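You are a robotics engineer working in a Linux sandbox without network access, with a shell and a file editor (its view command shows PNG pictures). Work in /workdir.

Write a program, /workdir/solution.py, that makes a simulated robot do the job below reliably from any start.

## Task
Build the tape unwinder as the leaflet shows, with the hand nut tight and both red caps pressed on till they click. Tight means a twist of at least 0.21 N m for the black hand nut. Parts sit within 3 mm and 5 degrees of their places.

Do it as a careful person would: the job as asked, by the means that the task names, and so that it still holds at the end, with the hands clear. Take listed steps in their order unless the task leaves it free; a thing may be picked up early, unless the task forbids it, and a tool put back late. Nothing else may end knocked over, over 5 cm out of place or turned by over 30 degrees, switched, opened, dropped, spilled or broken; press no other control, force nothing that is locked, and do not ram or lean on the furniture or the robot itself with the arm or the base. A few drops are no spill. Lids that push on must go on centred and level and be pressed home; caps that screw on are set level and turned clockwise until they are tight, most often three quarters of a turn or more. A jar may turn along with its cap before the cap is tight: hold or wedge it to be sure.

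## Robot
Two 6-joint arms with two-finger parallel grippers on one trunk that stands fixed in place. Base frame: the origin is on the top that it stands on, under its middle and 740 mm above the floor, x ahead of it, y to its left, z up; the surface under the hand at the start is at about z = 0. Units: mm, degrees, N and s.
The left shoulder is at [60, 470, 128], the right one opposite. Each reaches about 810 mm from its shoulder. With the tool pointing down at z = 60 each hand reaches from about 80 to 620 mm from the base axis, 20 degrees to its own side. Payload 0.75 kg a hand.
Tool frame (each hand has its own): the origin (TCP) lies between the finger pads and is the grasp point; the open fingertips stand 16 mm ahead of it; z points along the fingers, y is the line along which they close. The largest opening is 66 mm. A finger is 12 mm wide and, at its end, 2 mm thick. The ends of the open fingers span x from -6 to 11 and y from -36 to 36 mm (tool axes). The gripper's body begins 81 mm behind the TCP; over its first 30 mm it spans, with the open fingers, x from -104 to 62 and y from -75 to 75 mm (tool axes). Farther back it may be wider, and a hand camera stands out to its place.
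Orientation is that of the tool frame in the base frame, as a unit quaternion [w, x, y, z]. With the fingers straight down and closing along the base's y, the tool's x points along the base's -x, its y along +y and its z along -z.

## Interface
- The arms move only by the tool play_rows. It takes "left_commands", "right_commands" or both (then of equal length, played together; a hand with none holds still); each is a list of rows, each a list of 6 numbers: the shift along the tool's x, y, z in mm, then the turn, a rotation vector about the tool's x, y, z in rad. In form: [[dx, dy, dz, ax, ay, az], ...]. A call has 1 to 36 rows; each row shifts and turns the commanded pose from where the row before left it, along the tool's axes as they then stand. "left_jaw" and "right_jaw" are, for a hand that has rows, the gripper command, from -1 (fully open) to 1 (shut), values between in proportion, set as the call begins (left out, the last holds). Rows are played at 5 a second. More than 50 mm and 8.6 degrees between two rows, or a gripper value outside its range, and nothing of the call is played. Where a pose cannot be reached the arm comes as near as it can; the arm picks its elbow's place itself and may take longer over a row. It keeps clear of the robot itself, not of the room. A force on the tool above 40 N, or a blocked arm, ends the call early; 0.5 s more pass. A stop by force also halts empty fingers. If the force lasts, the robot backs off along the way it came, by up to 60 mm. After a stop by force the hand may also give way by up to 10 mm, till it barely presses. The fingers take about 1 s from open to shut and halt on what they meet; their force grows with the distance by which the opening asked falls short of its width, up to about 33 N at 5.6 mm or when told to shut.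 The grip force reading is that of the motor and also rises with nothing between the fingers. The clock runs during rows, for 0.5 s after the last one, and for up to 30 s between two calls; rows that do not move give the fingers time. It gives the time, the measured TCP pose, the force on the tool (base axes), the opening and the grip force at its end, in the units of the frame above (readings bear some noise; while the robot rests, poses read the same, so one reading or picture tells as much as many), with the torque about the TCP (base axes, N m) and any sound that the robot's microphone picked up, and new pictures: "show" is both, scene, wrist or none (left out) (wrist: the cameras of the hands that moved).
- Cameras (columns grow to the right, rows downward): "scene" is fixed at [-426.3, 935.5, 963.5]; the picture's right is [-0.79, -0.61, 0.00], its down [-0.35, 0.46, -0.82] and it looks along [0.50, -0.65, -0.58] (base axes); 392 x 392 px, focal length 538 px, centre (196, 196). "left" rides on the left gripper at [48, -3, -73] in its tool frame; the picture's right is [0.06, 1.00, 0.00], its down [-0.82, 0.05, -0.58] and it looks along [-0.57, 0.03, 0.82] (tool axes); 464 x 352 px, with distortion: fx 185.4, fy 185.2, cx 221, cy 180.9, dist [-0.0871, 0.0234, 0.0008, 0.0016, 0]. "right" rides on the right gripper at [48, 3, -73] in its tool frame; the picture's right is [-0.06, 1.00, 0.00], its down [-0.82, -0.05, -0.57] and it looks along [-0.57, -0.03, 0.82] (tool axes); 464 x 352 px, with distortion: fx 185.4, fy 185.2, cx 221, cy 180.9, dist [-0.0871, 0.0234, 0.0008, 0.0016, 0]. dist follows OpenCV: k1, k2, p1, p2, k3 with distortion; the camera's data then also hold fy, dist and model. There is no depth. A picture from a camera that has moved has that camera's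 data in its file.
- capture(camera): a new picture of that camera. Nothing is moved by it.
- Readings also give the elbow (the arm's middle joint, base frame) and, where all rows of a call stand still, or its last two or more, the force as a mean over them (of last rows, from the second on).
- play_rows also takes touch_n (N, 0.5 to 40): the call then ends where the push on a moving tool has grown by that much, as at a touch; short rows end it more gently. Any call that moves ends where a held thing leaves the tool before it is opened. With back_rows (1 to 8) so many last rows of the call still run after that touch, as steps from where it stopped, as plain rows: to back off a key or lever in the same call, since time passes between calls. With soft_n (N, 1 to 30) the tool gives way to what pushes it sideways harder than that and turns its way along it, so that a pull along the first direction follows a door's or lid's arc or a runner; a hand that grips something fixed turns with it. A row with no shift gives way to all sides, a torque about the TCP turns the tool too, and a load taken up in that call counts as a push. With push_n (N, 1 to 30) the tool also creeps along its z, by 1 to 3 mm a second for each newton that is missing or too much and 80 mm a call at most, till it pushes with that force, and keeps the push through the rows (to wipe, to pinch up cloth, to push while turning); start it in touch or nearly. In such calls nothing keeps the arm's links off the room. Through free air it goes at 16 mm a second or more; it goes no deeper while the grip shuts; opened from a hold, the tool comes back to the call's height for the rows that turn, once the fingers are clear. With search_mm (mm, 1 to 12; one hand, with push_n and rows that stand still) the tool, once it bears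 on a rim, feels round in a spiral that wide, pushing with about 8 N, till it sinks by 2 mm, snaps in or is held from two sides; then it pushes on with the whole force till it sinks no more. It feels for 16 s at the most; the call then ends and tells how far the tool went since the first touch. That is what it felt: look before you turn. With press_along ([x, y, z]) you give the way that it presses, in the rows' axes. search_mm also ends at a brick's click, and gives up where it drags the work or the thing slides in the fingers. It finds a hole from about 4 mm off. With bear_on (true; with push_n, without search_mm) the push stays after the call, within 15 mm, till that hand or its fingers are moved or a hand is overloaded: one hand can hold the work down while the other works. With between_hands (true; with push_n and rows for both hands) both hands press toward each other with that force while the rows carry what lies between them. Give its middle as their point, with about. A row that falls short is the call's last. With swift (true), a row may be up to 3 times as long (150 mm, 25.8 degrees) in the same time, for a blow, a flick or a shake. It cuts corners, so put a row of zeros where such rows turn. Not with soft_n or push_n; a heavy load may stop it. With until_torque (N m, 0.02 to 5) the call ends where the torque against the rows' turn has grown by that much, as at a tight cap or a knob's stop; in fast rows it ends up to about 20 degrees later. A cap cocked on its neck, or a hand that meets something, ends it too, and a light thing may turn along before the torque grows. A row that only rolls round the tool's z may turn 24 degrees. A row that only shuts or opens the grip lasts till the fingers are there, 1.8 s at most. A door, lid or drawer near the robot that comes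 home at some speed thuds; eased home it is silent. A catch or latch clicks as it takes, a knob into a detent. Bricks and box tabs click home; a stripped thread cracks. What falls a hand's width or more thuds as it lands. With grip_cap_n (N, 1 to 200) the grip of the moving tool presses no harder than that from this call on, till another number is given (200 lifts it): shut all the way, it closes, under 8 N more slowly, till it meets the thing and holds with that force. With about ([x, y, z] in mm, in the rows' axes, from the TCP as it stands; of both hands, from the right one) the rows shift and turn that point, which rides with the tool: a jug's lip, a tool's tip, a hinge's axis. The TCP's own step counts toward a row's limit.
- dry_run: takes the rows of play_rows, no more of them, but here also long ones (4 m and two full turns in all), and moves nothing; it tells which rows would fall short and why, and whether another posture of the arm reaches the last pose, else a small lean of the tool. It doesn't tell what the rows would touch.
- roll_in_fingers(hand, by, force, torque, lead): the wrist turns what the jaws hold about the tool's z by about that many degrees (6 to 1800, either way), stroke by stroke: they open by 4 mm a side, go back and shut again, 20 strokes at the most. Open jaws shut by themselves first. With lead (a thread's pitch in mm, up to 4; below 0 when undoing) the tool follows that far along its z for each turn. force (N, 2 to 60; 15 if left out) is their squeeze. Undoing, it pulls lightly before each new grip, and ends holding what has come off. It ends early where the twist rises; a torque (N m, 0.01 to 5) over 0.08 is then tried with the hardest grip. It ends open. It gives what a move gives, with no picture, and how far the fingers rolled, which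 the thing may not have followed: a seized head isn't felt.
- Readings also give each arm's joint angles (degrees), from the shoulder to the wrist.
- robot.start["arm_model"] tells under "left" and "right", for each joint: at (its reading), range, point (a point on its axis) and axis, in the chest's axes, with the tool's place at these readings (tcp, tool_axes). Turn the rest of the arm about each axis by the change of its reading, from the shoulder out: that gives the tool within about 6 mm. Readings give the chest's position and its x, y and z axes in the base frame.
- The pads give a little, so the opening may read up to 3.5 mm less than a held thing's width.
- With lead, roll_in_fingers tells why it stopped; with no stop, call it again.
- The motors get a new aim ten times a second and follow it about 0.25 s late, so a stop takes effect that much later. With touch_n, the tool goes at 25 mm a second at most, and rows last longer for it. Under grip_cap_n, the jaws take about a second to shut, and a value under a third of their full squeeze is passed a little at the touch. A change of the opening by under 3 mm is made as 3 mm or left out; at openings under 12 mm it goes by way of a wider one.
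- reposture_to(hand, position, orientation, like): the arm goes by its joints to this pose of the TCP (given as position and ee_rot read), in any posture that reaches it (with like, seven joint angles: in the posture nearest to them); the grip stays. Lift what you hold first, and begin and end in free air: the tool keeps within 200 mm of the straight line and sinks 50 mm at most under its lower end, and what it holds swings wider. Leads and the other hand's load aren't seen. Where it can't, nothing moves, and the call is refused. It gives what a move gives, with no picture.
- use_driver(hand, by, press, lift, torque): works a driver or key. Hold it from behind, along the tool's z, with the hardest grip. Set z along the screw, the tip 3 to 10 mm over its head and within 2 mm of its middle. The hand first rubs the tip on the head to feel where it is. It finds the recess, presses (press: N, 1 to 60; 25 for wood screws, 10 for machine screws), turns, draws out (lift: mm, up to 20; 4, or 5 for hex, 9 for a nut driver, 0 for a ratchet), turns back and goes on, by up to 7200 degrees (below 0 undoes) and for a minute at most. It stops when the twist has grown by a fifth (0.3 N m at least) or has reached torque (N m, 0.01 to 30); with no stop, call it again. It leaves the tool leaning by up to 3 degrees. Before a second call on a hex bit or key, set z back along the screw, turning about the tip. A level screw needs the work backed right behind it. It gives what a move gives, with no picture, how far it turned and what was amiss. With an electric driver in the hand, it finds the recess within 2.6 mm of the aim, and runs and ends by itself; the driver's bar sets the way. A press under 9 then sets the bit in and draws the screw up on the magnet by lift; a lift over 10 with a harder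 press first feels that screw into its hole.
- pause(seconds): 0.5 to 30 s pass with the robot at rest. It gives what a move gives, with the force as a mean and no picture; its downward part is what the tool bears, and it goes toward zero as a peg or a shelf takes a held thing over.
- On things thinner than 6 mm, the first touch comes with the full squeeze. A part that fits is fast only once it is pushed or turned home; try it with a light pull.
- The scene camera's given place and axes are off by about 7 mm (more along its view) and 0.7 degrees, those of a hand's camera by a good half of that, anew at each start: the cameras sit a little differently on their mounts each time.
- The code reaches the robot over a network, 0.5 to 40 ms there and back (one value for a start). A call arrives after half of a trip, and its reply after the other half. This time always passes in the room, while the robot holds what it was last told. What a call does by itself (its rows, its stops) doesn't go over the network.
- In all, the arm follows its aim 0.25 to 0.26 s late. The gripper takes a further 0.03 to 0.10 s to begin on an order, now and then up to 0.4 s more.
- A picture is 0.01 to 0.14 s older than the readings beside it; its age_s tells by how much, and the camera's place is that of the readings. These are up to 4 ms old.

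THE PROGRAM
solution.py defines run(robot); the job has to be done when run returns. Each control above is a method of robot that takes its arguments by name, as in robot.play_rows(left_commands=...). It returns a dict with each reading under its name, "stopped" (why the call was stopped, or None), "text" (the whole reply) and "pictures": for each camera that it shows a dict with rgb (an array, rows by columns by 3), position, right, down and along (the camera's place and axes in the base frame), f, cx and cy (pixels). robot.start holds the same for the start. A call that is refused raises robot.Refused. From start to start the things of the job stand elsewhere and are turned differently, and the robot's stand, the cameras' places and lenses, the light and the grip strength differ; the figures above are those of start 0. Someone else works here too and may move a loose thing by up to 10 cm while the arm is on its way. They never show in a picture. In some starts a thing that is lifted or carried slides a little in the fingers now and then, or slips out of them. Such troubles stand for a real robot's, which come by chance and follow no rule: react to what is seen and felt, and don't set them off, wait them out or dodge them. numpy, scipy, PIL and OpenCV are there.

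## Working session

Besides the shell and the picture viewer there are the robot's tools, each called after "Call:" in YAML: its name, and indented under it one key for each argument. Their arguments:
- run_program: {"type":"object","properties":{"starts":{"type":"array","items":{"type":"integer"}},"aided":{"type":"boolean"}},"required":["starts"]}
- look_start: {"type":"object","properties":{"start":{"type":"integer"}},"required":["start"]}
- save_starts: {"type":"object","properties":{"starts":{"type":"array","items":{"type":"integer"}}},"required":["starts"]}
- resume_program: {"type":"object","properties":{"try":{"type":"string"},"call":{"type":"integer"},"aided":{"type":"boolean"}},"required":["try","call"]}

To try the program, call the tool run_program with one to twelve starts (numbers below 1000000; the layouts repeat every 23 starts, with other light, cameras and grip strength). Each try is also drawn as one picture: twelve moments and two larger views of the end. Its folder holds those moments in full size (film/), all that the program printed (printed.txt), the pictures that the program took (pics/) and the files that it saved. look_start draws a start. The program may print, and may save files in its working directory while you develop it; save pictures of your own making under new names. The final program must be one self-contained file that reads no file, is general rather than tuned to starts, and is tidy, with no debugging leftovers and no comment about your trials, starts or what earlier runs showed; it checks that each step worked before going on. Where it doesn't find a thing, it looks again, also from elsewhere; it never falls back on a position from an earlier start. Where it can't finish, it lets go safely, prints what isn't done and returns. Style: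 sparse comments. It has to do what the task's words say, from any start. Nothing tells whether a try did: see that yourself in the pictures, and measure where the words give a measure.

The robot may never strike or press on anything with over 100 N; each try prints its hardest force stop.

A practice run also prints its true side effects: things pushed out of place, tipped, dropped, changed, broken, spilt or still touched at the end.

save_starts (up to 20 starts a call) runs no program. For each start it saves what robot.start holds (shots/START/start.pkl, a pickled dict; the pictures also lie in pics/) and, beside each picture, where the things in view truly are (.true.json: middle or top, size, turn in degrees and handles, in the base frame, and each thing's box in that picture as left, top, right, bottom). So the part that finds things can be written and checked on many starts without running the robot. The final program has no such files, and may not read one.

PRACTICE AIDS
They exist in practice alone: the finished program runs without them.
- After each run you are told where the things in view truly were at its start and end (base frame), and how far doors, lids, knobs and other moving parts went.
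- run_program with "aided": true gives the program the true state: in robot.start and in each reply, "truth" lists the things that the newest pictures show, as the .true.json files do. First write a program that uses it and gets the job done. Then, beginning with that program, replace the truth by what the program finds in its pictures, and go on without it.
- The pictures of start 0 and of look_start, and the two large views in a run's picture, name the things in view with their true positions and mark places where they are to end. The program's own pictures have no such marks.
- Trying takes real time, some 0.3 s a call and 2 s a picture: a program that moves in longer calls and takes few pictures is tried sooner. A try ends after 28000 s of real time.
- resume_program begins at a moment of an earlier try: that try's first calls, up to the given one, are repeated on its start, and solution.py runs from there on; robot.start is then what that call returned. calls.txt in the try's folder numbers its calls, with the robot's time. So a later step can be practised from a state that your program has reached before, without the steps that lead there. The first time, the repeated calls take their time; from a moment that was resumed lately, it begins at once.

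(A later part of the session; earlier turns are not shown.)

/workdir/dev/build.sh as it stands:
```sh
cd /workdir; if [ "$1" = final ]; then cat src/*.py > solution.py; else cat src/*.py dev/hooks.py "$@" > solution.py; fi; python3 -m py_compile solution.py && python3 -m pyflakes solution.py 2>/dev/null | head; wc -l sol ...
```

Call:
run_program:
  starts: [145,146,147,148,149,150,151,152,153,154]

```text
start 145: the program ran to its end; ended at 1304 s after 488 calls; force stops 0; side effects: none; picture: runs/022_start145/film.png
truly, at the start (base frame, mm): unwinder base middle [275.0, 41.0, 55.0], turned -96.0 degrees; cork brake ring middle [176.0, 252.0, 6.0], turned 148.0 degrees; blue flange middle [340.0, 278.0, 22.0], turned -89.0 degrees; film roll middle [251.0, 442.0, 22.0], turned -74.0 degrees; black flange middle [544.0, -278.0, 13.0], turned -66.0 degrees; spacer collar middle [458.0, 215.0, 14.0], turned 179.0 degrees; guide roller middle [424.0, -130.0, 16.0], turned -55.0 degrees; guide roller middle [152.0, -198.0, 13.0], turned 97.0 degrees; black hand nut middle [410.0, -46.0, 9.0], turned -152.0 degrees; post cap middle [255.0, -279.0, 16.0], turned 98.0 degrees; post cap middle [267.0, -389.0, 16.0], turned -83.0 degrees; roller kit board middle [327.0, -311.0, 4.0], turned -83.0 degrees; leaflet middle [600.0, 30.0, 133.0], turned -90.0 degrees; flange kit board middle [354.0, 320.0, 4.0], turned -92.0 degrees
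truly, at the end (base frame, mm): unwinder base middle [275.0, 41.0, 55.0], turned -96.0 degrees; blue flange middle [279.0, 82.0, 41.0], turned -118.0 degrees; film roll middle [279.0, 81.0, 47.0], turned -73.0 degrees; black flange middle [279.0, 81.0, 69.0], turned 9.0 degrees; spacer collar middle [279.0, 82.0, 88.0], turned 28.0 degrees; guide roller middle [299.0, -37.0, 32.0], turned -71.0 degrees; guide roller middle [236.0, -30.0, 32.0], turned -172.0 degrees; black hand nut middle [279.0, 81.0, 103.0], turned -99.0 degrees; post cap middle [300.0, -36.0, 57.0], turned 113.0 degrees; post cap middle [236.0, -30.0, 57.0], turned -37.0 degrees; flange kit board middle [354.0, 320.0, 4.0], turned -92.0 degrees; roller kit board middle [327.0, -311.0, 4.0], turned -83.0 degrees; anti-static t-shirt middle [602.0, 472.0, 44.0], its own corners (two of the hem, then the upper outer ends) [[508.0, 464.0, 4.0], [613.0, 492.0, 2.0], [521.0, 343.0, 12.0], [532.0, 532.0, 1.0]], the middle of its top edge [712.0, 440.0, 5.0], 12% lying open

start 146: the program ran to its end; ended at 1225 s after 463 calls; force stops 0; side effects: none; picture: runs/022_start146/film.png
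truly, at the start (base frame, mm): unwinder base middle [289.0, -51.0, 55.0], turned -91.0 degrees; cork brake ring middle [402.0, 137.0, 14.0], turned -129.0 degrees; blue flange middle [187.0, 291.0, 21.0], turned 23.0 degrees; film roll middle [373.0, 368.0, 23.0], turned 33.0 degrees; black flange middle [280.0, -366.0, 21.0], turned -91.0 degrees; spacer collar middle [212.0, 407.0, 14.0], turned 172.0 degrees; guide roller middle [426.0, 68.0, 16.0], turned 141.0 degrees; guide roller middle [410.0, -138.0, 16.0], turned -179.0 degrees; black hand nut middle [156.0, -142.0, 9.0], turned -172.0 degrees; post cap middle [219.0, -535.0, 16.0], turned -132.0 degrees; post cap middle [268.0, -481.0, 16.0], turned -89.0 degrees; flange kit board middle [319.0, 268.0, 4.0], turned -90.0 degrees; roller kit board middle [336.0, -410.0, 4.0], turned -89.0 degrees; leaflet middle [587.0, -99.0, 133.0], turned -88.0 degrees; anti-static t-shirt middle [602.0, 372.0, 44.0], its own corners (two of the hem, then the upper outer ends) [[508.0, 364.0, 4.0], [613.0, 392.0, 2.0], [521.0, 243.0, 12.0], [532.0, 432.0, 1.0]], the middle of its top edge [712.0, 340.0, 5.0], 12% lying open
truly, at the end (base frame, mm): unwinder base middle [288.0, -51.0, 55.0], turned -91.0 degrees; blue flange middle [290.0, -11.0, 41.0], turned -36.0 degrees; film roll middle [289.0, -11.0, 47.0], turned -28.0 degrees; black flange middle [289.0, -11.0, 69.0], turned -65.0 degrees; guide roller middle [255.0, -126.0, 32.0], turned 125.0 degrees; guide roller middle [319.0, -126.0, 32.0], turned 150.0 degrees; black hand nut middle [289.0, -11.0, 103.0], turned 174.0 degrees; post cap middle [255.0, -125.0, 57.0], turned -56.0 degrees; post cap middle [319.0, -127.0, 57.0], turned -25.0 degrees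; roller kit board middle [336.0, -410.0, 4.0], turned -89.0 degrees; flange kit board middle [319.0, 268.0, 4.0], turned -90.0 degrees; anti-static t-shirt middle [602.0, 372.0, 44.0], its own corners (two of the hem, then the upper outer ends) [[508.0, 364.0, 4.0], [613.0, 392.0, 2.0], [521.0, 243.0, 12.0], [532.0, 432.0, 1.0]], the middle of its top edge [712.0, 340.0, 5.0], 12% lying open

start 147: the program ran to its end; ended at 1220 s after 476 calls; force stops 0; side effects: none; picture: runs/022_start147/film.png
truly, at the start (base frame, mm): unwinder base middle [290.0, 22.0, 55.0], turned -90.0 degrees; cork brake ring middle [205.0, 369.0, 14.0], turned 107.0 degrees; blue flange middle [254.0, 228.0, 22.0], turned 84.0 degrees; film roll middle [336.0, 489.0, 23.0], turned 9.0 degrees; black flange middle [392.0, -253.0, 21.0], turned 83.0 degrees; spacer collar middle [398.0, 133.0, 6.0], turned -7.0 degrees; guide roller middle [218.0, -207.0, 24.0], turned -87.0 degrees; guide roller middle [324.0, -110.0, 13.0], turned 179.0 degrees; black hand nut middle [451.0, 29.0, 9.0], turned -100.0 degrees; post cap middle [429.0, -385.0, 16.0], turned -57.0 degrees; post cap middle [264.0, -340.0, 16.0], turned -93.0 degrees; roller kit board middle [338.0, -274.0, 4.0], turned -93.0 degrees; leaflet middle [600.0, 30.0, 133.0], turned -90.0 degrees; flange kit board middle [332.0, 352.0, 4.0], turned -78.0 degrees
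truly, at the end (base frame, mm): unwinder base middle [290.0, 22.0, 55.0], turned -90.0 degrees; blue flange middle [290.0, 62.0, 41.0], turned 83.0 degrees; film roll middle [290.0, 62.0, 47.0], turned -50.0 degrees; black flange middle [290.0, 63.0, 69.0], turned 129.0 degrees; spacer collar middle [290.0, 62.0, 88.0], turned -22.0 degrees; guide roller middle [258.0, -53.0, 32.0], turned -89.0 degrees; guide roller middle [322.0, -53.0, 32.0], turned -9.0 degrees; black hand nut middle [290.0, 62.0, 103.0], turned -143.0 degrees; post cap middle [258.0, -53.0, 57.0], turned -11.0 degrees; post cap middle [322.0, -53.0, 57.0], turned -62.0 degrees; flange kit board middle [332.0, 352.0, 4.0], turned -78.0 degrees; roller kit board middle [338.0, -274.0, 4.0], turned -93.0 degrees; anti-static t-shirt middle [602.0, 472.0, 44.0], its own corners (two of the hem, then the upper outer ends) [[508.0, 464.0, 4.0], [613.0, 492.0, 2.0], [521.0, 343.0, 12.0], [532.0, 532.0, 1.0]], the middle of its top edge [712.0, 440.0, 5.0], 12% lying open

start 148: the program ran to its end; ended at 1193 s after 464 calls; force stops 0; side effects: none; picture: runs/022_start148/film.png
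truly, at the start (base frame, mm): unwinder base middle [203.0, 59.0, 55.0], turned -77.0 degrees; cork brake ring middle [199.0, 569.0, 6.0], turned -168.0 degrees; blue flange middle [171.0, 284.0, 22.0], turned -21.0 degrees; film roll middle [373.0, 474.0, 23.0], turned 19.0 degrees; black flange middle [349.0, -409.0, 21.0], turned 45.0 degrees; spacer collar middle [336.0, 321.0, 14.0], turned -70.0 degrees; guide roller middle [372.0, -212.0, 24.0], turned -22.0 degrees; guide roller middle [174.0, -142.0, 24.0], turned -41.0 degrees; black hand nut middle [365.0, -48.0, 9.0], turned -7.0 degrees; post cap middle [202.0, -329.0, 16.0], turned -95.0 degrees; roller kit board middle [277.0, -265.0, 4.0], turned -95.0 degrees; leaflet middle [561.0, 100.0, 133.0], turned -89.0 degrees; flange kit board middle [296.0, 375.0, 4.0], turned -90.0 degrees
truly, at the end (base frame, mm): unwinder base middle [203.0, 59.0, 55.0], turned -77.0 degrees; blue flange middle [194.0, 98.0, 41.0], turned -21.0 degrees; film roll middle [194.0, 98.0, 47.0], turned -42.0 degrees; black flange middle [194.0, 97.0, 69.0], turned 108.0 degrees; spacer collar middle [194.0, 98.0, 88.0], turned -116.0 degrees; guide roller middle [190.0, -21.0, 32.0], turned 8.0 degrees; guide roller middle [252.0, -7.0, 32.0], turned -56.0 degrees; black hand nut middle [194.0, 98.0, 103.0], turned -50.0 degrees; post cap middle [252.0, -7.0, 57.0], turned 173.0 degrees; post cap middle [190.0, -21.0, 57.0], turned -65.0 degrees; flange kit board middle [296.0, 375.0, 4.0], turned -90.0 degrees; roller kit board middle [277.0, -265.0, 4.0], turned -95.0 degrees; anti-static t-shirt middle [552.0, 522.0, 44.0], its own corners (two of the hem, then the upper outer ends) [[458.0, 514.0, 4.0], [563.0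, 542.0, 2.0], [471.0, 393.0, 12.0], [482.0, 582.0, 1.0]], the middle of its top edge [662.0, 490.0, 5.0], 12% lying open

start 149: the program ran to its end; ended at 1432 s after 550 calls; force stops 0; side effects: none; picture: runs/022_start149/film.png
truly, at the start (base frame, mm): unwinder base middle [280.0, 16.0, 55.0], turned -97.0 degrees; cork brake ring middle [201.0, 395.0, 13.0], turned 35.0 degrees; blue flange middle [401.0, 217.0, 22.0], turned 10.0 degrees; film roll middle [418.0, 465.0, 23.0], turned 140.0 degrees; black flange middle [447.0, -315.0, 21.0], turned 143.0 degrees; spacer collar middle [183.0, 514.0, 6.0], turned -139.0 degrees; guide roller middle [226.0, -160.0, 24.0], turned 172.0 degrees; guide roller middle [457.0, 33.0, 16.0], turned -150.0 degrees; black hand nut middle [358.0, -143.0, 17.0], turned 117.0 degrees; post cap middle [389.0, -482.0, 8.0], turned 84.0 degrees; post cap middle [275.0, -350.0, 16.0], turned -90.0 degrees; roller kit board middle [345.0, -280.0, 4.0], turned -90.0 degrees; flange kit board middle [332.0, 331.0, 4.0], turned -94.0 degrees; anti-static t-shirt middle [602.0, 473.0, 44.0], its own corners (two of the hem, then the upper outer ends) [[508.0, 464.0, 4.0], [613.0, 492.0, 2.0], [521.0, 343.0, 12.0], [532.0, 532.0, 1.0]], the middle of its top edge [712.0, 440.0, 5.0], 12% lying open
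truly, at the end (base frame, mm): unwinder base middle [280.0, 16.0, 55.0], turned -97.0 degrees; blue flange middle [285.0, 56.0, 41.0], turned -4.0 degrees; film roll middle [285.0, 56.0, 47.0], turned 65.0 degrees; black flange middle [285.0, 56.0, 69.0], turned -173.0 degrees; spacer collar middle [285.0, 56.0, 88.0], turned 86.0 degrees; guide roller middle [302.0, -62.0, 32.0], turned 172.0 degrees; guide roller middle [238.0, -54.0, 32.0], turned -120.0 degrees; black hand nut middle [285.0, 56.0, 103.0], turned -31.0 degrees; post cap middle [239.0, -54.0, 57.0], turned 161.0 degrees; post cap middle [302.0, -63.0, 57.0], turned -64.0 degrees; flange kit board middle [332.0, 331.0, 4.0], turned -94.0 degrees; roller kit board middle [345.0, -280.0, 4.0], turned -90.0 degrees; anti-static t-shirt middle [602.0, 473.0, 44.0], its own corners (two of the hem, then the upper outer ends) [[508.0, 464.0, 4.0], [613.0, 492.0, 2.0], [521.0, 343.0, 12.0], [532.0, 532.0, 1.0]], the middle of its top edge [712.0, 440.0, 5.0], 12% lying open

start 150: the program ran to its end; ended at 1347 s after 489 calls; force stops 0; side effects: none; picture: runs/022_start150/film.png
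truly, at the start (base frame, mm): unwinder base middle [275.0, 92.0, 55.0], turned -95.0 degrees; cork brake ring middle [254.0, 494.0, 14.0], turned -95.0 degrees; blue flange middle [213.0, 316.0, 21.0], turned -155.0 degrees; film roll middle [380.0, 544.0, 21.0], turned 24.0 degrees; black flange middle [463.0, -296.0, 19.0], turned 34.0 degrees; spacer collar middle [392.0, 190.0, 6.0], turned -72.0 degrees; guide roller middle [239.0, -159.0, 24.0], turned 23.0 degrees; guide roller middle [286.0, -78.0, 13.0], turned -178.0 degrees; black hand nut middle [380.0, -46.0, 9.0], turned 110.0 degrees; post cap middle [185.0, -312.0, 9.0], turned -95.0 degrees; post cap middle [253.0, -314.0, 16.0], turned -92.0 degrees; roller kit board middle [326.0, -247.0, 4.0], turned -92.0 degrees; leaflet middle [614.0, 97.0, 133.0], turned -90.0 degrees; flange kit board middle [345.0, 390.0, 4.0], turned -90.0 degrees
truly, at the end (base frame, mm): unwinder base middle [275.0, 92.0, 55.0], turned -95.0 degrees; blue flange middle [278.0, 132.0, 41.0], turned 144.0 degrees; film roll middle [278.0, 132.0, 47.0], turned -154.0 degrees; black flange middle [277.0, 132.0, 69.0], turned 109.0 degrees; guide roller middle [237.0, 20.0, 32.0], turned 22.0 degrees; guide roller middle [301.0, 16.0, 32.0], turned 87.0 degrees; black hand nut middle [278.0, 132.0, 103.0], turned 96.0 degrees; post cap middle [237.0, 20.0, 57.0], turned 104.0 degrees; post cap middle [301.0, 15.0, 57.0], turned -61.0 degrees; flange kit board middle [345.0, 390.0, 4.0], turned -90.0 degrees; roller kit board middle [326.0, -247.0, 4.0], turned -92.0 degrees; anti-static t-shirt middle [602.0, 522.0, 44.0], its own corners (two of the hem, then the upper outer ends) [[508.0, 514.0, 4.0], [613.0, 542.0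, 2.0], [521.0, 393.0, 12.0], [532.0, 582.0, 1.0]], the middle of its top edge [712.0, 490.0, 5.0], 12% lying open

start 151: the program ran to its end; ended at 1208 s after 456 calls; force stops 0; side effects: none; picture: runs/022_start151/film.png
truly, at the start (base frame, mm): unwinder base middle [266.0, -36.0, 55.0], turned -89.0 degrees; cork brake ring middle [87.0, 268.0, 6.0], turned 88.0 degrees; blue flange middle [246.0, 158.0, 22.0], turned 100.0 degrees; film roll middle [338.0, 399.0, 21.0], turned -112.0 degrees; black flange middle [454.0, -454.0, 20.0], turned -159.0 degrees; spacer collar middle [441.0, 43.0, 6.0], turned 116.0 degrees; guide roller middle [305.0, -189.0, 16.0], turned -19.0 degrees; guide roller middle [460.0, -84.0, 16.0], turned -118.0 degrees; black hand nut middle [367.0, -65.0, 9.0], turned 101.0 degrees; post cap middle [177.0, -524.0, 8.0], turned -131.0 degrees; post cap middle [250.0, -439.0, 16.0], turned -93.0 degrees; roller kit board middle [324.0, -373.0, 4.0], turned -93.0 degrees; anti-static t-shirt middle [602.0, 372.0, 44.0], its own corners (two of the hem, then the upper outer ends) [[508.0, 364.0, 4.0], [613.0, 392.0, 2.0], [521.0, 243.0, 12.0], [532.0, 432.0, 1.0]], the middle of its top edge [712.0, 340.0, 5.0], 12% lying open; flange kit board middle [345.0, 240.0, 4.0], turned -90.0 degrees
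truly, at the end (base frame, mm): unwinder base middle [266.0, -36.0, 55.0], turned -89.0 degrees; blue flange middle [266.0, 4.0, 41.0], turned 84.0 degrees; film roll middle [266.0, 3.0, 47.0], turned -177.0 degrees; black flange middle [266.0, 3.0, 69.0], turned -83.0 degrees; spacer collar middle [266.0, 3.0, 88.0], turned 130.0 degrees; guide roller middle [299.0, -111.0, 32.0], turned -5.0 degrees; guide roller middle [235.0, -112.0, 32.0], turned -133.0 degrees; black hand nut middle [266.0, 4.0, 103.0], turned 51.0 degrees; post cap middle [235.0, -112.0, 57.0], turned -102.0 degrees; post cap middle [299.0, -111.0, 57.0], turned -49.0 degrees; roller kit board middle [324.0, -373.0, 4.0], turned -93.0 degrees; flange kit board middle [345.0, 240.0, 4.0], turned -90.0 degrees; anti-static t-shirt middle [602.0, 372.0, 44.0], its own corners (two of the hem, then the upper outer ends) [[508.0, 364.0, 4.0], [613.0, 392.0, 2.0], [521.0, 243.0, 12.0], [532.0, 432.0, 1.0]], the middle of its top edge [712.0, 340.0, 5.0], 12% lying open
truly, parts that move: packing bench bag drawer slides from 0 (shut) to 356 (open) mm: 0 at the start, 0 to 0 on the way, 0 at the end

start 152: the program ran to its end; ended at 1264 s after 478 calls; force stops 0; side effects: none; picture: runs/022_start152/film.png
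truly, at the start (base frame, mm): unwinder base middle [256.0, 68.0, 55.0], turned -93.0 degrees; cork brake ring middle [381.0, 221.0, 11.0], turned -76.0 degrees; blue flange middle [221.0, 268.0, 22.0], turned 95.0 degrees; film roll middle [362.0, 446.0, 23.0], turned -89.0 degrees; black flange middle [344.0, -388.0, 21.0], turned 48.0 degrees; spacer collar middle [309.0, 554.0, 6.0], turned -74.0 degrees; guide roller middle [407.0, 48.0, 16.0], turned -102.0 degrees; guide roller middle [122.0, -37.0, 16.0], turned 128.0 degrees; black hand nut middle [358.0, -128.0, 17.0], turned 161.0 degrees; post cap middle [462.0, -210.0, 8.0], turned 84.0 degrees; post cap middle [202.0, -320.0, 16.0], turned -94.0 degrees; leaflet middle [550.0, 77.0, 133.0], turned -90.0 degrees; roller kit board middle [277.0, -255.0, 4.0], turned -94.0 degrees; flange kit board middle [301.0, 375.0, 4.0], turned -89.0 degrees
truly, at the end (base frame, mm): unwinder base middle [256.0, 69.0, 55.0], turned -93.0 degrees; blue flange middle [257.0, 109.0, 41.0], turned 80.0 degrees; film roll middle [257.0, 109.0, 47.0], turned -72.0 degrees; black flange middle [257.0, 108.0, 69.0], turned 129.0 degrees; spacer collar middle [257.0, 109.0, 88.0], turned -149.0 degrees; guide roller middle [284.0, -8.0, 32.0], turned -71.0 degrees; guide roller middle [220.0, -4.0, 32.0], turned 143.0 degrees; black hand nut middle [258.0, 109.0, 103.0], turned 146.0 degrees; post cap middle [284.0, -8.0, 57.0], turned -81.0 degrees; post cap middle [220.0, -5.0, 57.0], turned -78.0 degrees; flange kit board middle [301.0, 375.0, 4.0], turned -89.0 degrees; anti-static t-shirt middle [552.0, 522.0, 44.0], its own corners (two of the hem, then the upper outer ends) [[458.0, 514.0, 4.0], [563.0, 542.0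, 2.0], [471.0, 393.0, 12.0], [482.0, 582.0, 1.0]], the middle of its top edge [662.0, 490.0, 5.0], 12% lying open; roller kit board middle [277.0, -255.0, 4.0], turned -94.0 degrees

start 153: the program ran to its end; ended at 1223 s after 470 calls; force stops 1, the hardest at 40 N; side effects: none; picture: runs/022_start153/film.png
truly, at the start (base frame, mm): unwinder base middle [302.0, 64.0, 55.0], turned -85.0 degrees; cork brake ring middle [173.0, 372.0, 6.0], turned -105.0 degrees; blue flange middle [396.0, 277.0, 22.0], turned -98.0 degrees; film roll middle [373.0, 486.0, 23.0], turned -175.0 degrees; black flange middle [323.0, -387.0, 17.0], turned -170.0 degrees; spacer collar middle [427.0, 137.0, 6.0], turned 49.0 degrees; guide roller middle [279.0, -90.0, 24.0], turned 38.0 degrees; guide roller middle [171.0, -159.0, 13.0], turned 93.0 degrees; black hand nut middle [450.0, -4.0, 9.0], turned -117.0 degrees; post cap middle [520.0, -142.0, 8.0], turned 114.0 degrees; post cap middle [262.0, -292.0, 16.0], turned -90.0 degrees; roller kit board middle [332.0, -222.0, 4.0], turned -90.0 degrees; leaflet middle [605.0, 115.0, 133.0], turned -87.0 degrees; flange kit board middle [345.0, 390.0, 4.0], turned -90.0 degrees
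truly, at the end (base frame, mm): unwinder base middle [302.0, 64.0, 55.0], turned -85.0 degrees; blue flange middle [298.0, 104.0, 41.0], turned -132.0 degrees; film roll middle [299.0, 104.0, 47.0], turned 140.0 degrees; black flange middle [299.0, 104.0, 69.0], turned -12.0 degrees; spacer collar middle [298.0, 104.0, 88.0], turned 63.0 degrees; guide roller middle [341.0, -8.0, 32.0], turned 23.0 degrees; guide roller middle [277.0, -14.0, 32.0], turned -170.0 degrees; black hand nut middle [298.0, 104.0, 103.0], turned -125.0 degrees; post cap middle [341.0, -8.0, 57.0], turned -154.0 degrees; post cap middle [277.0, -13.0, 57.0], turned -73.0 degrees; flange kit board middle [345.0, 390.0, 4.0], turned -90.0 degrees; roller kit board middle [332.0, -222.0, 4.0], turned -90.0 degrees; anti-static t-shirt middle [602.0, 522.0, 44.0], its own corners (two of the hem, then the upper outer ends) [[508.0, 514.0, 4.0], [613.0, 542.0, 2.0], [521.0, 393.0, 12.0], [532.0, 582.0, 1.0]], the middle of its top edge [712.0, 490.0, 5.0], 12% lying open

start 154: the program ran to its end; ended at 1317 s after 498 calls; force stops 0; side effects: none; picture: runs/022_start154/film.png
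truly, at the start (base frame, mm): unwinder base middle [321.0, -93.0, 55.0], turned -84.0 degrees; cork brake ring middle [439.0, 222.0, 14.0], turned -168.0 degrees; blue flange middle [141.0, 227.0, 14.0], turned 11.0 degrees; film roll middle [424.0, 387.0, 22.0], turned 77.0 degrees; black flange middle [376.0, -540.0, 20.0], turned 113.0 degrees; spacer collar middle [199.0, 408.0, 6.0], turned 93.0 degrees; guide roller middle [214.0, 51.0, 16.0], turned -55.0 degrees; guide roller middle [227.0, -305.0, 24.0], turned -54.0 degrees; black hand nut middle [361.0, -297.0, 17.0], turned -45.0 degrees; post cap middle [480.0, -369.0, 8.0], turned 178.0 degrees; roller kit board middle [321.0, -396.0, 4.0], turned -90.0 degrees; anti-static t-shirt middle [602.0, 372.0, 44.0], its own corners (two of the hem, then the upper outer ends) [[508.0, 364.0, 4.0], [613.0, 392.0, 2.0], [521.0, 243.0, 12.0], [532.0, 432.0, 1.0]], the middle of its top edge [712.0, 340.0, 5.0], 12% lying open; flange kit board middle [346.0, 233.0, 4.0], turned -89.0 degrees; leaflet middle [612.0, -81.0, 133.0], turned -90.0 degrees
truly, at the end (base frame, mm): unwinder base middle [321.0, -93.0, 55.0], turned -84.0 degrees; blue flange middle [316.0, -53.0, 41.0], turned 25.0 degrees; film roll middle [316.0, -53.0, 47.0], turned 5.0 degrees; black flange middle [316.0, -54.0, 69.0], turned -93.0 degrees; spacer collar middle [317.0, -53.0, 88.0], turned -87.0 degrees; guide roller middle [297.0, -172.0, 32.0], turned -71.0 degrees; guide roller middle [361.0, -165.0, 32.0], turned -40.0 degrees; black hand nut middle [317.0, -54.0, 103.0], turned -27.0 degrees; post cap middle [361.0, -164.0, 57.0], turned -108.0 degrees; post cap middle [298.0, -171.0, 57.0], turned -28.0 degrees;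 roller kit board middle [321.0, -396.0, 4.0], turned -90.0 degrees; flange kit board middle [346.0, 233.0, 4.0], turned -89.0 degrees; anti-static t-shirt middle [602.0, 372.0, 44.0], its own corners (two of the hem, then the upper outer ends) [[508.0, 364.0, 4.0], [613.0, 392.0, 2.0], [521.0, 243.0, 12.0], [532.0, 432.0, 1.0]], the middle of its top edge [712.0, 340.0, 5.0], 12% lying open
```

```bash
cd /workdir; cmp solution.py dev/final_022.py && echo same; ls runs/022_start153 | head; ls runs/022_start153/pics | wc -l; ls runs/022_start153/pics | tail -4; for r in runs/022_*; do echo "$r printed: $(wc -c < $r/printed.txt)"; done; sed -n '1,3p;280,286p' runs/022_start153/calls.txt | cut -c1-400; grep -ciE "snap|stopp|moment" runs/022_start153/calls.txt
```

```text
same
calls.txt
film
film.png
pics
printed.txt
solution.py
282
522_right.json
522_right.png
524_right.json
524_right.png
runs/022_start145 printed: 0
runs/022_start146 printed: 0
runs/022_start147 printed: 0
runs/022_start148 printed: 0
runs/022_start149 printed: 0
runs/022_start150 printed: 0
runs/022_start151 printed: 0
runs/022_start152 printed: 0
runs/022_start153 printed: 0
runs/022_start154 printed: 0
1 2.9 s play_rows
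2 5.9 s play_rows
3 8.8 s play_rows
280 774.2 s play_rows
281 775.5 s play_rows
282 779.2 s play_rows
283 780.3 s play_rows
284 782.4 s play_rows
285 784.9 s play_rows
286 786.0 s play_rows
0
```

```bash
cd /workdir; cat runs/022_start153/pics/524_right.json | head -c 600; echo; cat > dev/endsheet.py <<'E'
import sys,glob,json,cv2,numpy as np
rows=[]
for r in sorted(glob.glob('/workdir/runs/'+sys.argv[1])):
    fs=sorted(glob.glob(r+'/pics/*.png')); ims=[]
    for f in fs[-2:]:
        im=cv2.imread(f)[::-1,::-1]; im=cv2.resize(np.ascontiguousarray(im[60:330,60:420]),None,fx=1.1,fy=1.1,interpolation=cv2.INTER_CUBIC)
        im=(255*(im/255.)**0.75).astype(np.uint8)
        cv2.putText(im,r.split('start')[-1],(5,20),0,0.7,(0,255,255),2); ims.append(im)
    rows+=ims
while len(rows)%4: rows.append(0*rows[0])
cv2.imwrite('/tmp/m.png',np.vstack([np.hstack(rows[i:i+4]) for i in range(0,len(rows),4)]))
E
python3 dev/endsheet.py '022_*'
```

```text
{"position": [329.8, -113.5, 181.9], "right": [-0.9131, -0.4064, 0.0341], "down": [-0.2551, 0.6346, 0.7296], "along": [-0.3181, 0.6575, -0.683], "f": 185.4, "cx": 221.0, "cy": 180.9, "fy": 185.2, "dist": [-0.0871, 0.0234, 0.0008, 0.0016, 0], "model": "radial", "age_s": 0.018}
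```

View /tmp/m.png

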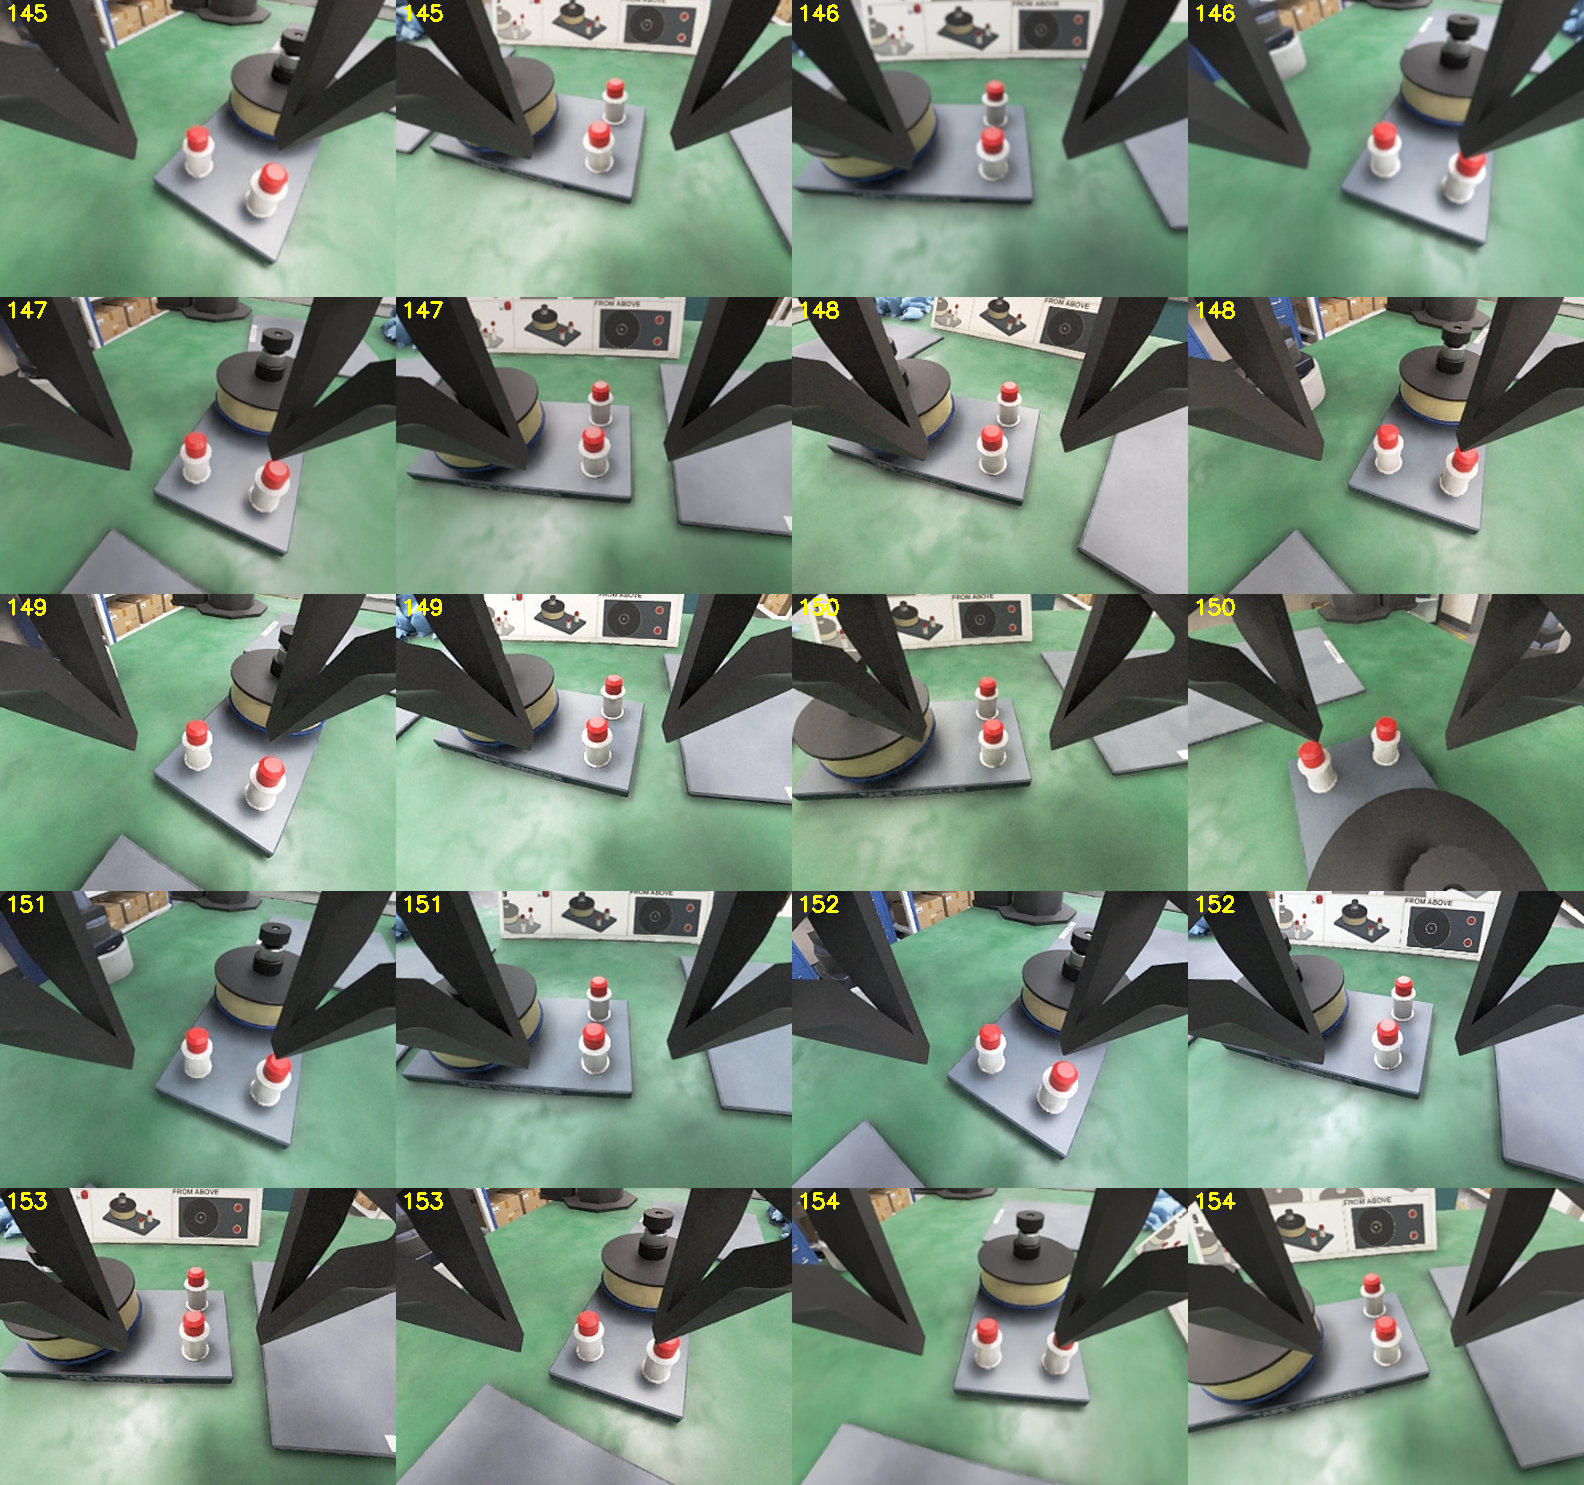

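```bash
cd /workdir; cat > dev/seq.py <<'E'
import sys,glob,json,cv2,numpy as np
r='/workdir/runs/'+sys.argv[1]; a,b=int(sys.argv[2]),int(sys.argv[3]); ims=[]
for f in sorted(glob.glob(r+'/pics/*.png')):
    n=int(f.split('/')[-1][:3])
    if a<=n<=b:
        im=cv2.resize(np.ascontiguousarray(cv2.imread(f)[::-1,::-1][40:330,70:410]),(170,145),interpolation=cv2.INTER_AREA)
        im=(255*(im/255.)**0.75).astype(np.uint8); cv2.putText(im,f.split('/')[-1][:5],(3,14),0,0.5,(0,255,255),1); ims.append(im)
while len(ims)%10: ims.append(0*ims[0])
cv2.imwrite('/tmp/m.png',np.vstack([np.hstack(ims[i:i+10]) for i in range(0,len(ims),10)]))
E
python3 dev/seq.py 022_start153 40 600
```

```text
(no output)
```

View /tmp/m.png

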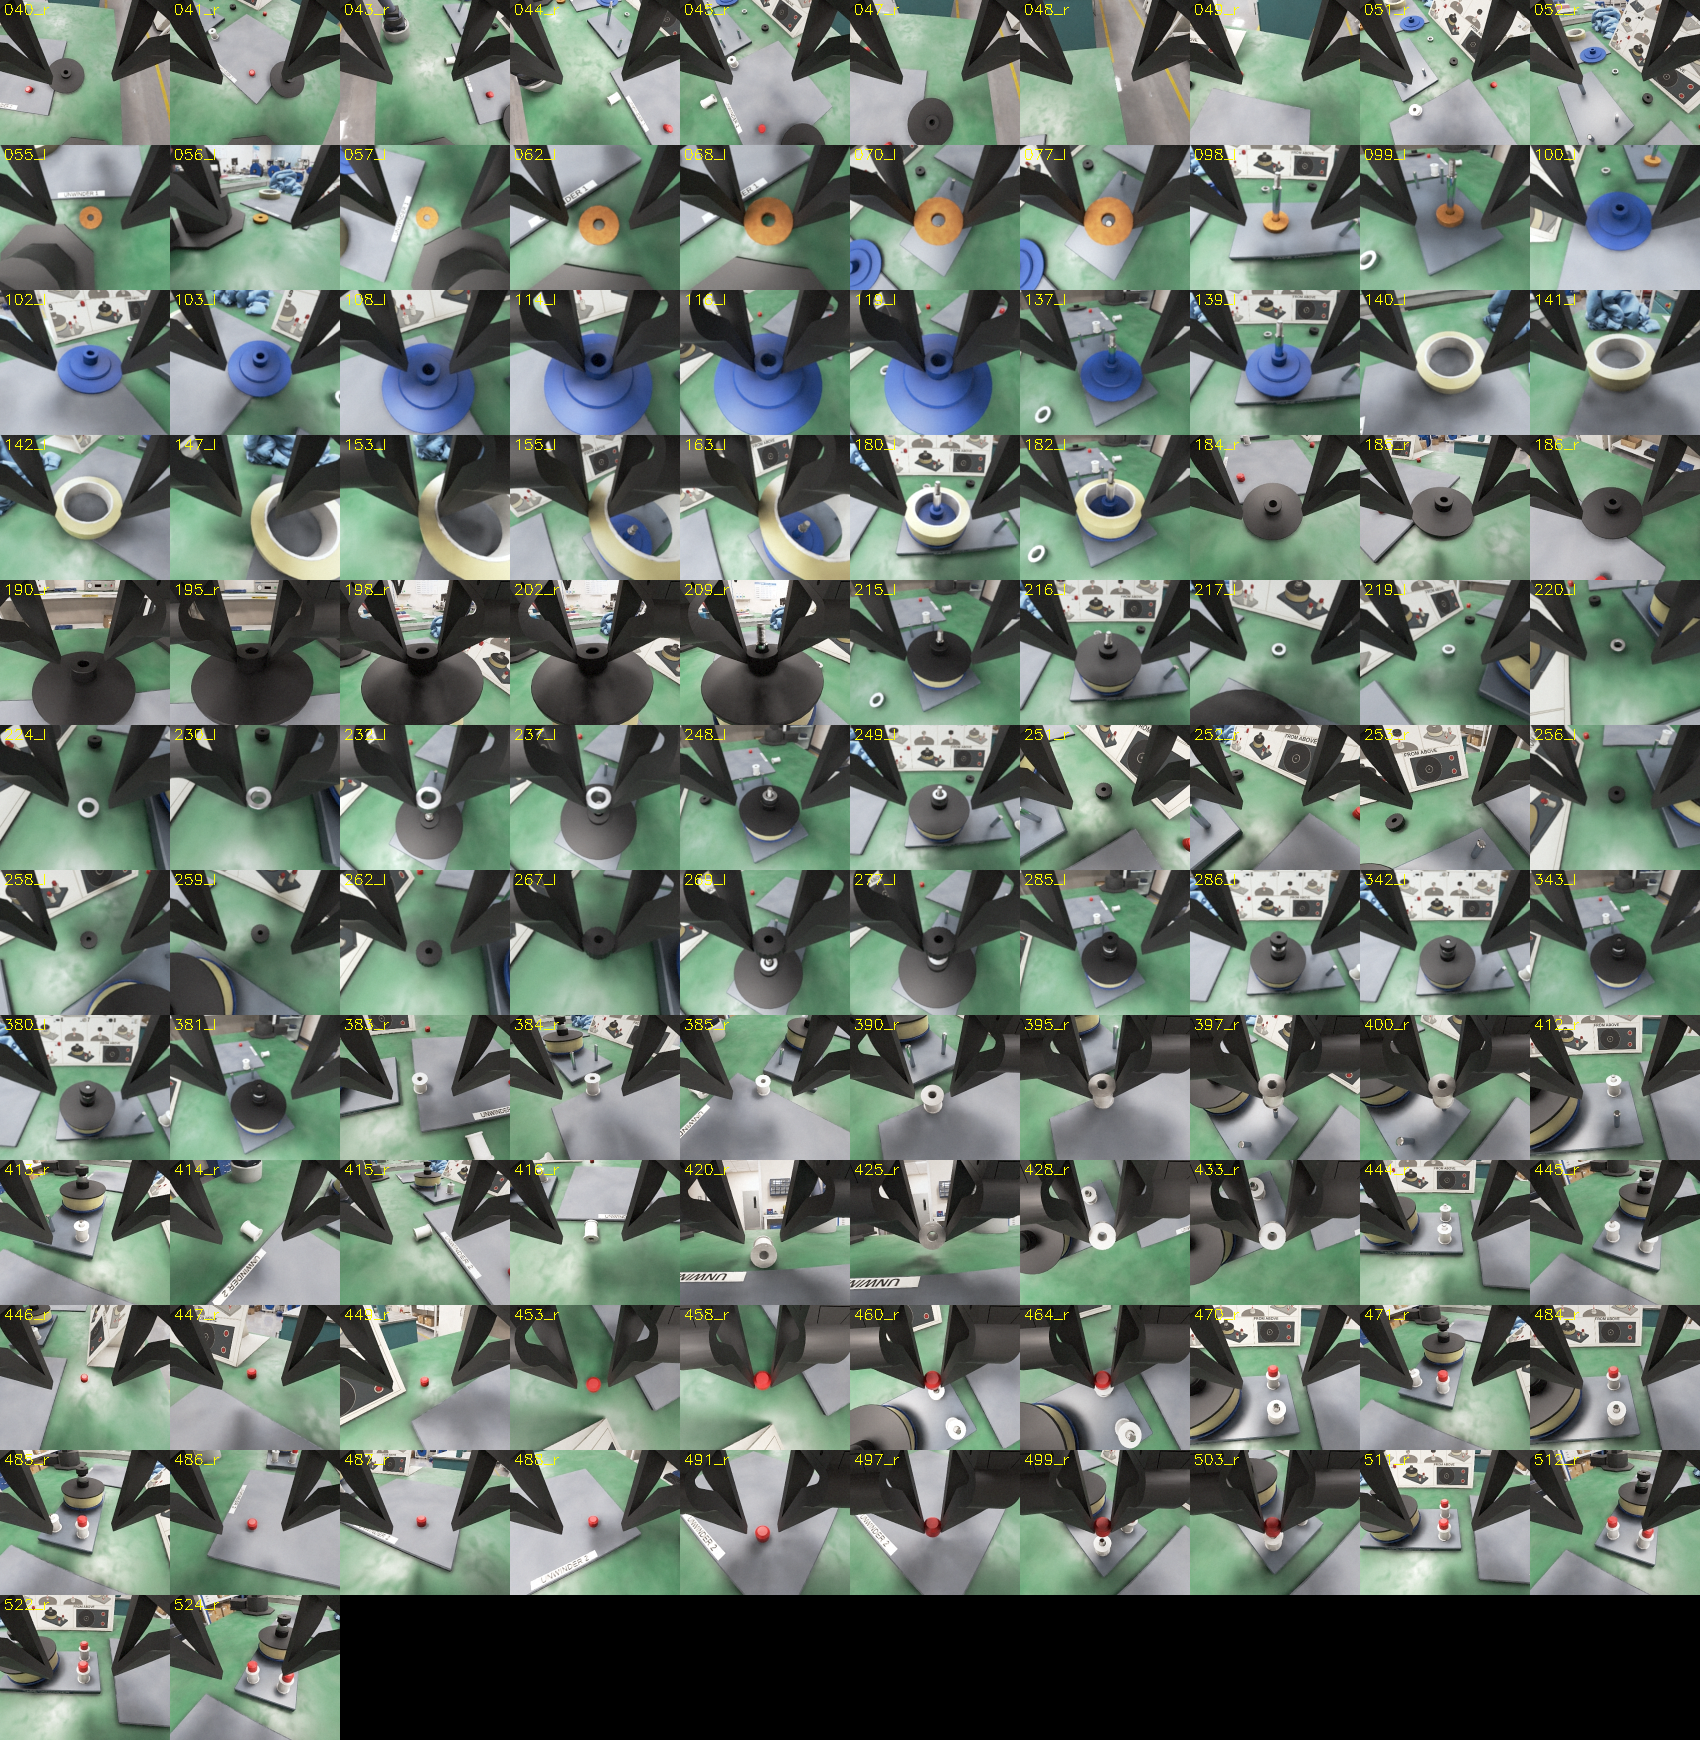

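```bash
cd /workdir; bash dev/build.sh
```

```text
1778 solution.py
```

Call:
run_program:
  starts: [153,149]
  aided: true

```text
start 153: the program ran to its end; ended at 1181 s after 443 calls; force stops 0; side effects: none; picture: runs/023_start153/film.png
truly, at the start (base frame, mm): unwinder base middle [302.0, 64.0, 55.0], turned -85.0 degrees; cork brake ring middle [173.0, 372.0, 6.0], turned -105.0 degrees; blue flange middle [396.0, 277.0, 22.0], turned -98.0 degrees; film roll middle [373.0, 486.0, 23.0], turned -175.0 degrees; black flange middle [323.0, -387.0, 17.0], turned -170.0 degrees; spacer collar middle [427.0, 137.0, 6.0], turned 49.0 degrees; guide roller middle [279.0, -90.0, 24.0], turned 38.0 degrees; guide roller middle [171.0, -159.0, 13.0], turned 93.0 degrees; black hand nut middle [450.0, -4.0, 9.0], turned -117.0 degrees; post cap middle [520.0, -142.0, 8.0], turned 114.0 degrees; post cap middle [262.0, -292.0, 16.0], turned -90.0 degrees; roller kit board middle [332.0, -222.0, 4.0], turned -90.0 degrees; leaflet middle [605.0, 115.0, 133.0], turned -87.0 degrees; flange kit board middle [345.0, 390.0, 4.0], turned -90.0 degrees
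truly, at the end (base frame, mm): unwinder base middle [302.0, 64.0, 55.0], turned -85.0 degrees; blue flange middle [298.0, 104.0, 41.0], turned -123.0 degrees; film roll middle [299.0, 104.0, 47.0], turned 94.0 degrees; black flange middle [299.0, 104.0, 69.0], turned -10.0 degrees; spacer collar middle [298.0, 104.0, 88.0], turned 78.0 degrees; guide roller middle [340.0, -8.0, 32.0], turned 22.0 degrees; guide roller middle [277.0, -13.0, 32.0], turned -172.0 degrees; black hand nut middle [298.0, 104.0, 103.0], turned -117.0 degrees; post cap middle [341.0, -7.0, 57.0], turned 9.0 degrees; post cap middle [277.0, -13.0, 57.0], turned -58.0 degrees; flange kit board middle [345.0, 390.0, 4.0], turned -90.0 degrees; roller kit board middle [332.0, -222.0, 4.0], turned -90.0 degrees; anti-static t-shirt middle [602.0, 522.0, 44.0], its own corners (two of the hem, then the upper outer ends) [[508.0, 514.0, 4.0], [613.0, 542.0, 2.0], [521.0, 393.0, 12.0], [532.0, 582.0, 1.0]], the middle of its top edge [712.0, 490.0, 5.0], 12% lying open

start 149: the program ran to its end; ended at 1293 s after 498 calls; force stops 0; side effects: none; picture: runs/023_start149/film.png
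truly, at the start (base frame, mm): unwinder base middle [280.0, 16.0, 55.0], turned -97.0 degrees; cork brake ring middle [201.0, 395.0, 13.0], turned 35.0 degrees; blue flange middle [401.0, 217.0, 22.0], turned 10.0 degrees; film roll middle [418.0, 465.0, 23.0], turned 140.0 degrees; black flange middle [447.0, -315.0, 21.0], turned 143.0 degrees; spacer collar middle [183.0, 514.0, 6.0], turned -139.0 degrees; guide roller middle [226.0, -160.0, 24.0], turned 172.0 degrees; guide roller middle [457.0, 33.0, 16.0], turned -150.0 degrees; black hand nut middle [358.0, -143.0, 17.0], turned 117.0 degrees; post cap middle [389.0, -482.0, 8.0], turned 84.0 degrees; post cap middle [275.0, -350.0, 16.0], turned -90.0 degrees; roller kit board middle [345.0, -280.0, 4.0], turned -90.0 degrees; flange kit board middle [332.0, 331.0, 4.0], turned -94.0 degrees; anti-static t-shirt middle [602.0, 473.0, 44.0], its own corners (two of the hem, then the upper outer ends) [[508.0, 464.0, 4.0], [613.0, 492.0, 2.0], [521.0, 343.0, 12.0], [532.0, 532.0, 1.0]], the middle of its top edge [712.0, 440.0, 5.0], 12% lying open
truly, at the end (base frame, mm): unwinder base middle [280.0, 16.0, 55.0], turned -97.0 degrees; blue flange middle [285.0, 56.0, 41.0], turned -5.0 degrees; film roll middle [285.0, 56.0, 47.0], turned 80.0 degrees; black flange middle [286.0, 56.0, 69.0], turned -169.0 degrees; guide roller middle [302.0, -63.0, 32.0], turned 171.0 degrees; guide roller middle [239.0, -54.0, 32.0], turned -119.0 degrees; black hand nut middle [285.0, 56.0, 103.0], turned 102.0 degrees; post cap middle [239.0, -54.0, 57.0], turned 159.0 degrees; post cap middle [302.0, -63.0, 57.0], turned -60.0 degrees; flange kit board middle [332.0, 331.0, 4.0], turned -94.0 degrees; roller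 kit board middle [345.0, -280.0, 4.0], turned -90.0 degrees; anti-static t-shirt middle [602.0, 473.0, 44.0], its own corners (two of the hem, then the upper outer ends) [[508.0, 464.0, 4.0], [613.0, 492.0, 2.0], [521.0, 343.0, 12.0], [532.0, 532.0, 1.0]], the middle of its top edge [712.0, 440.0, 5.0], 12% lying open
```

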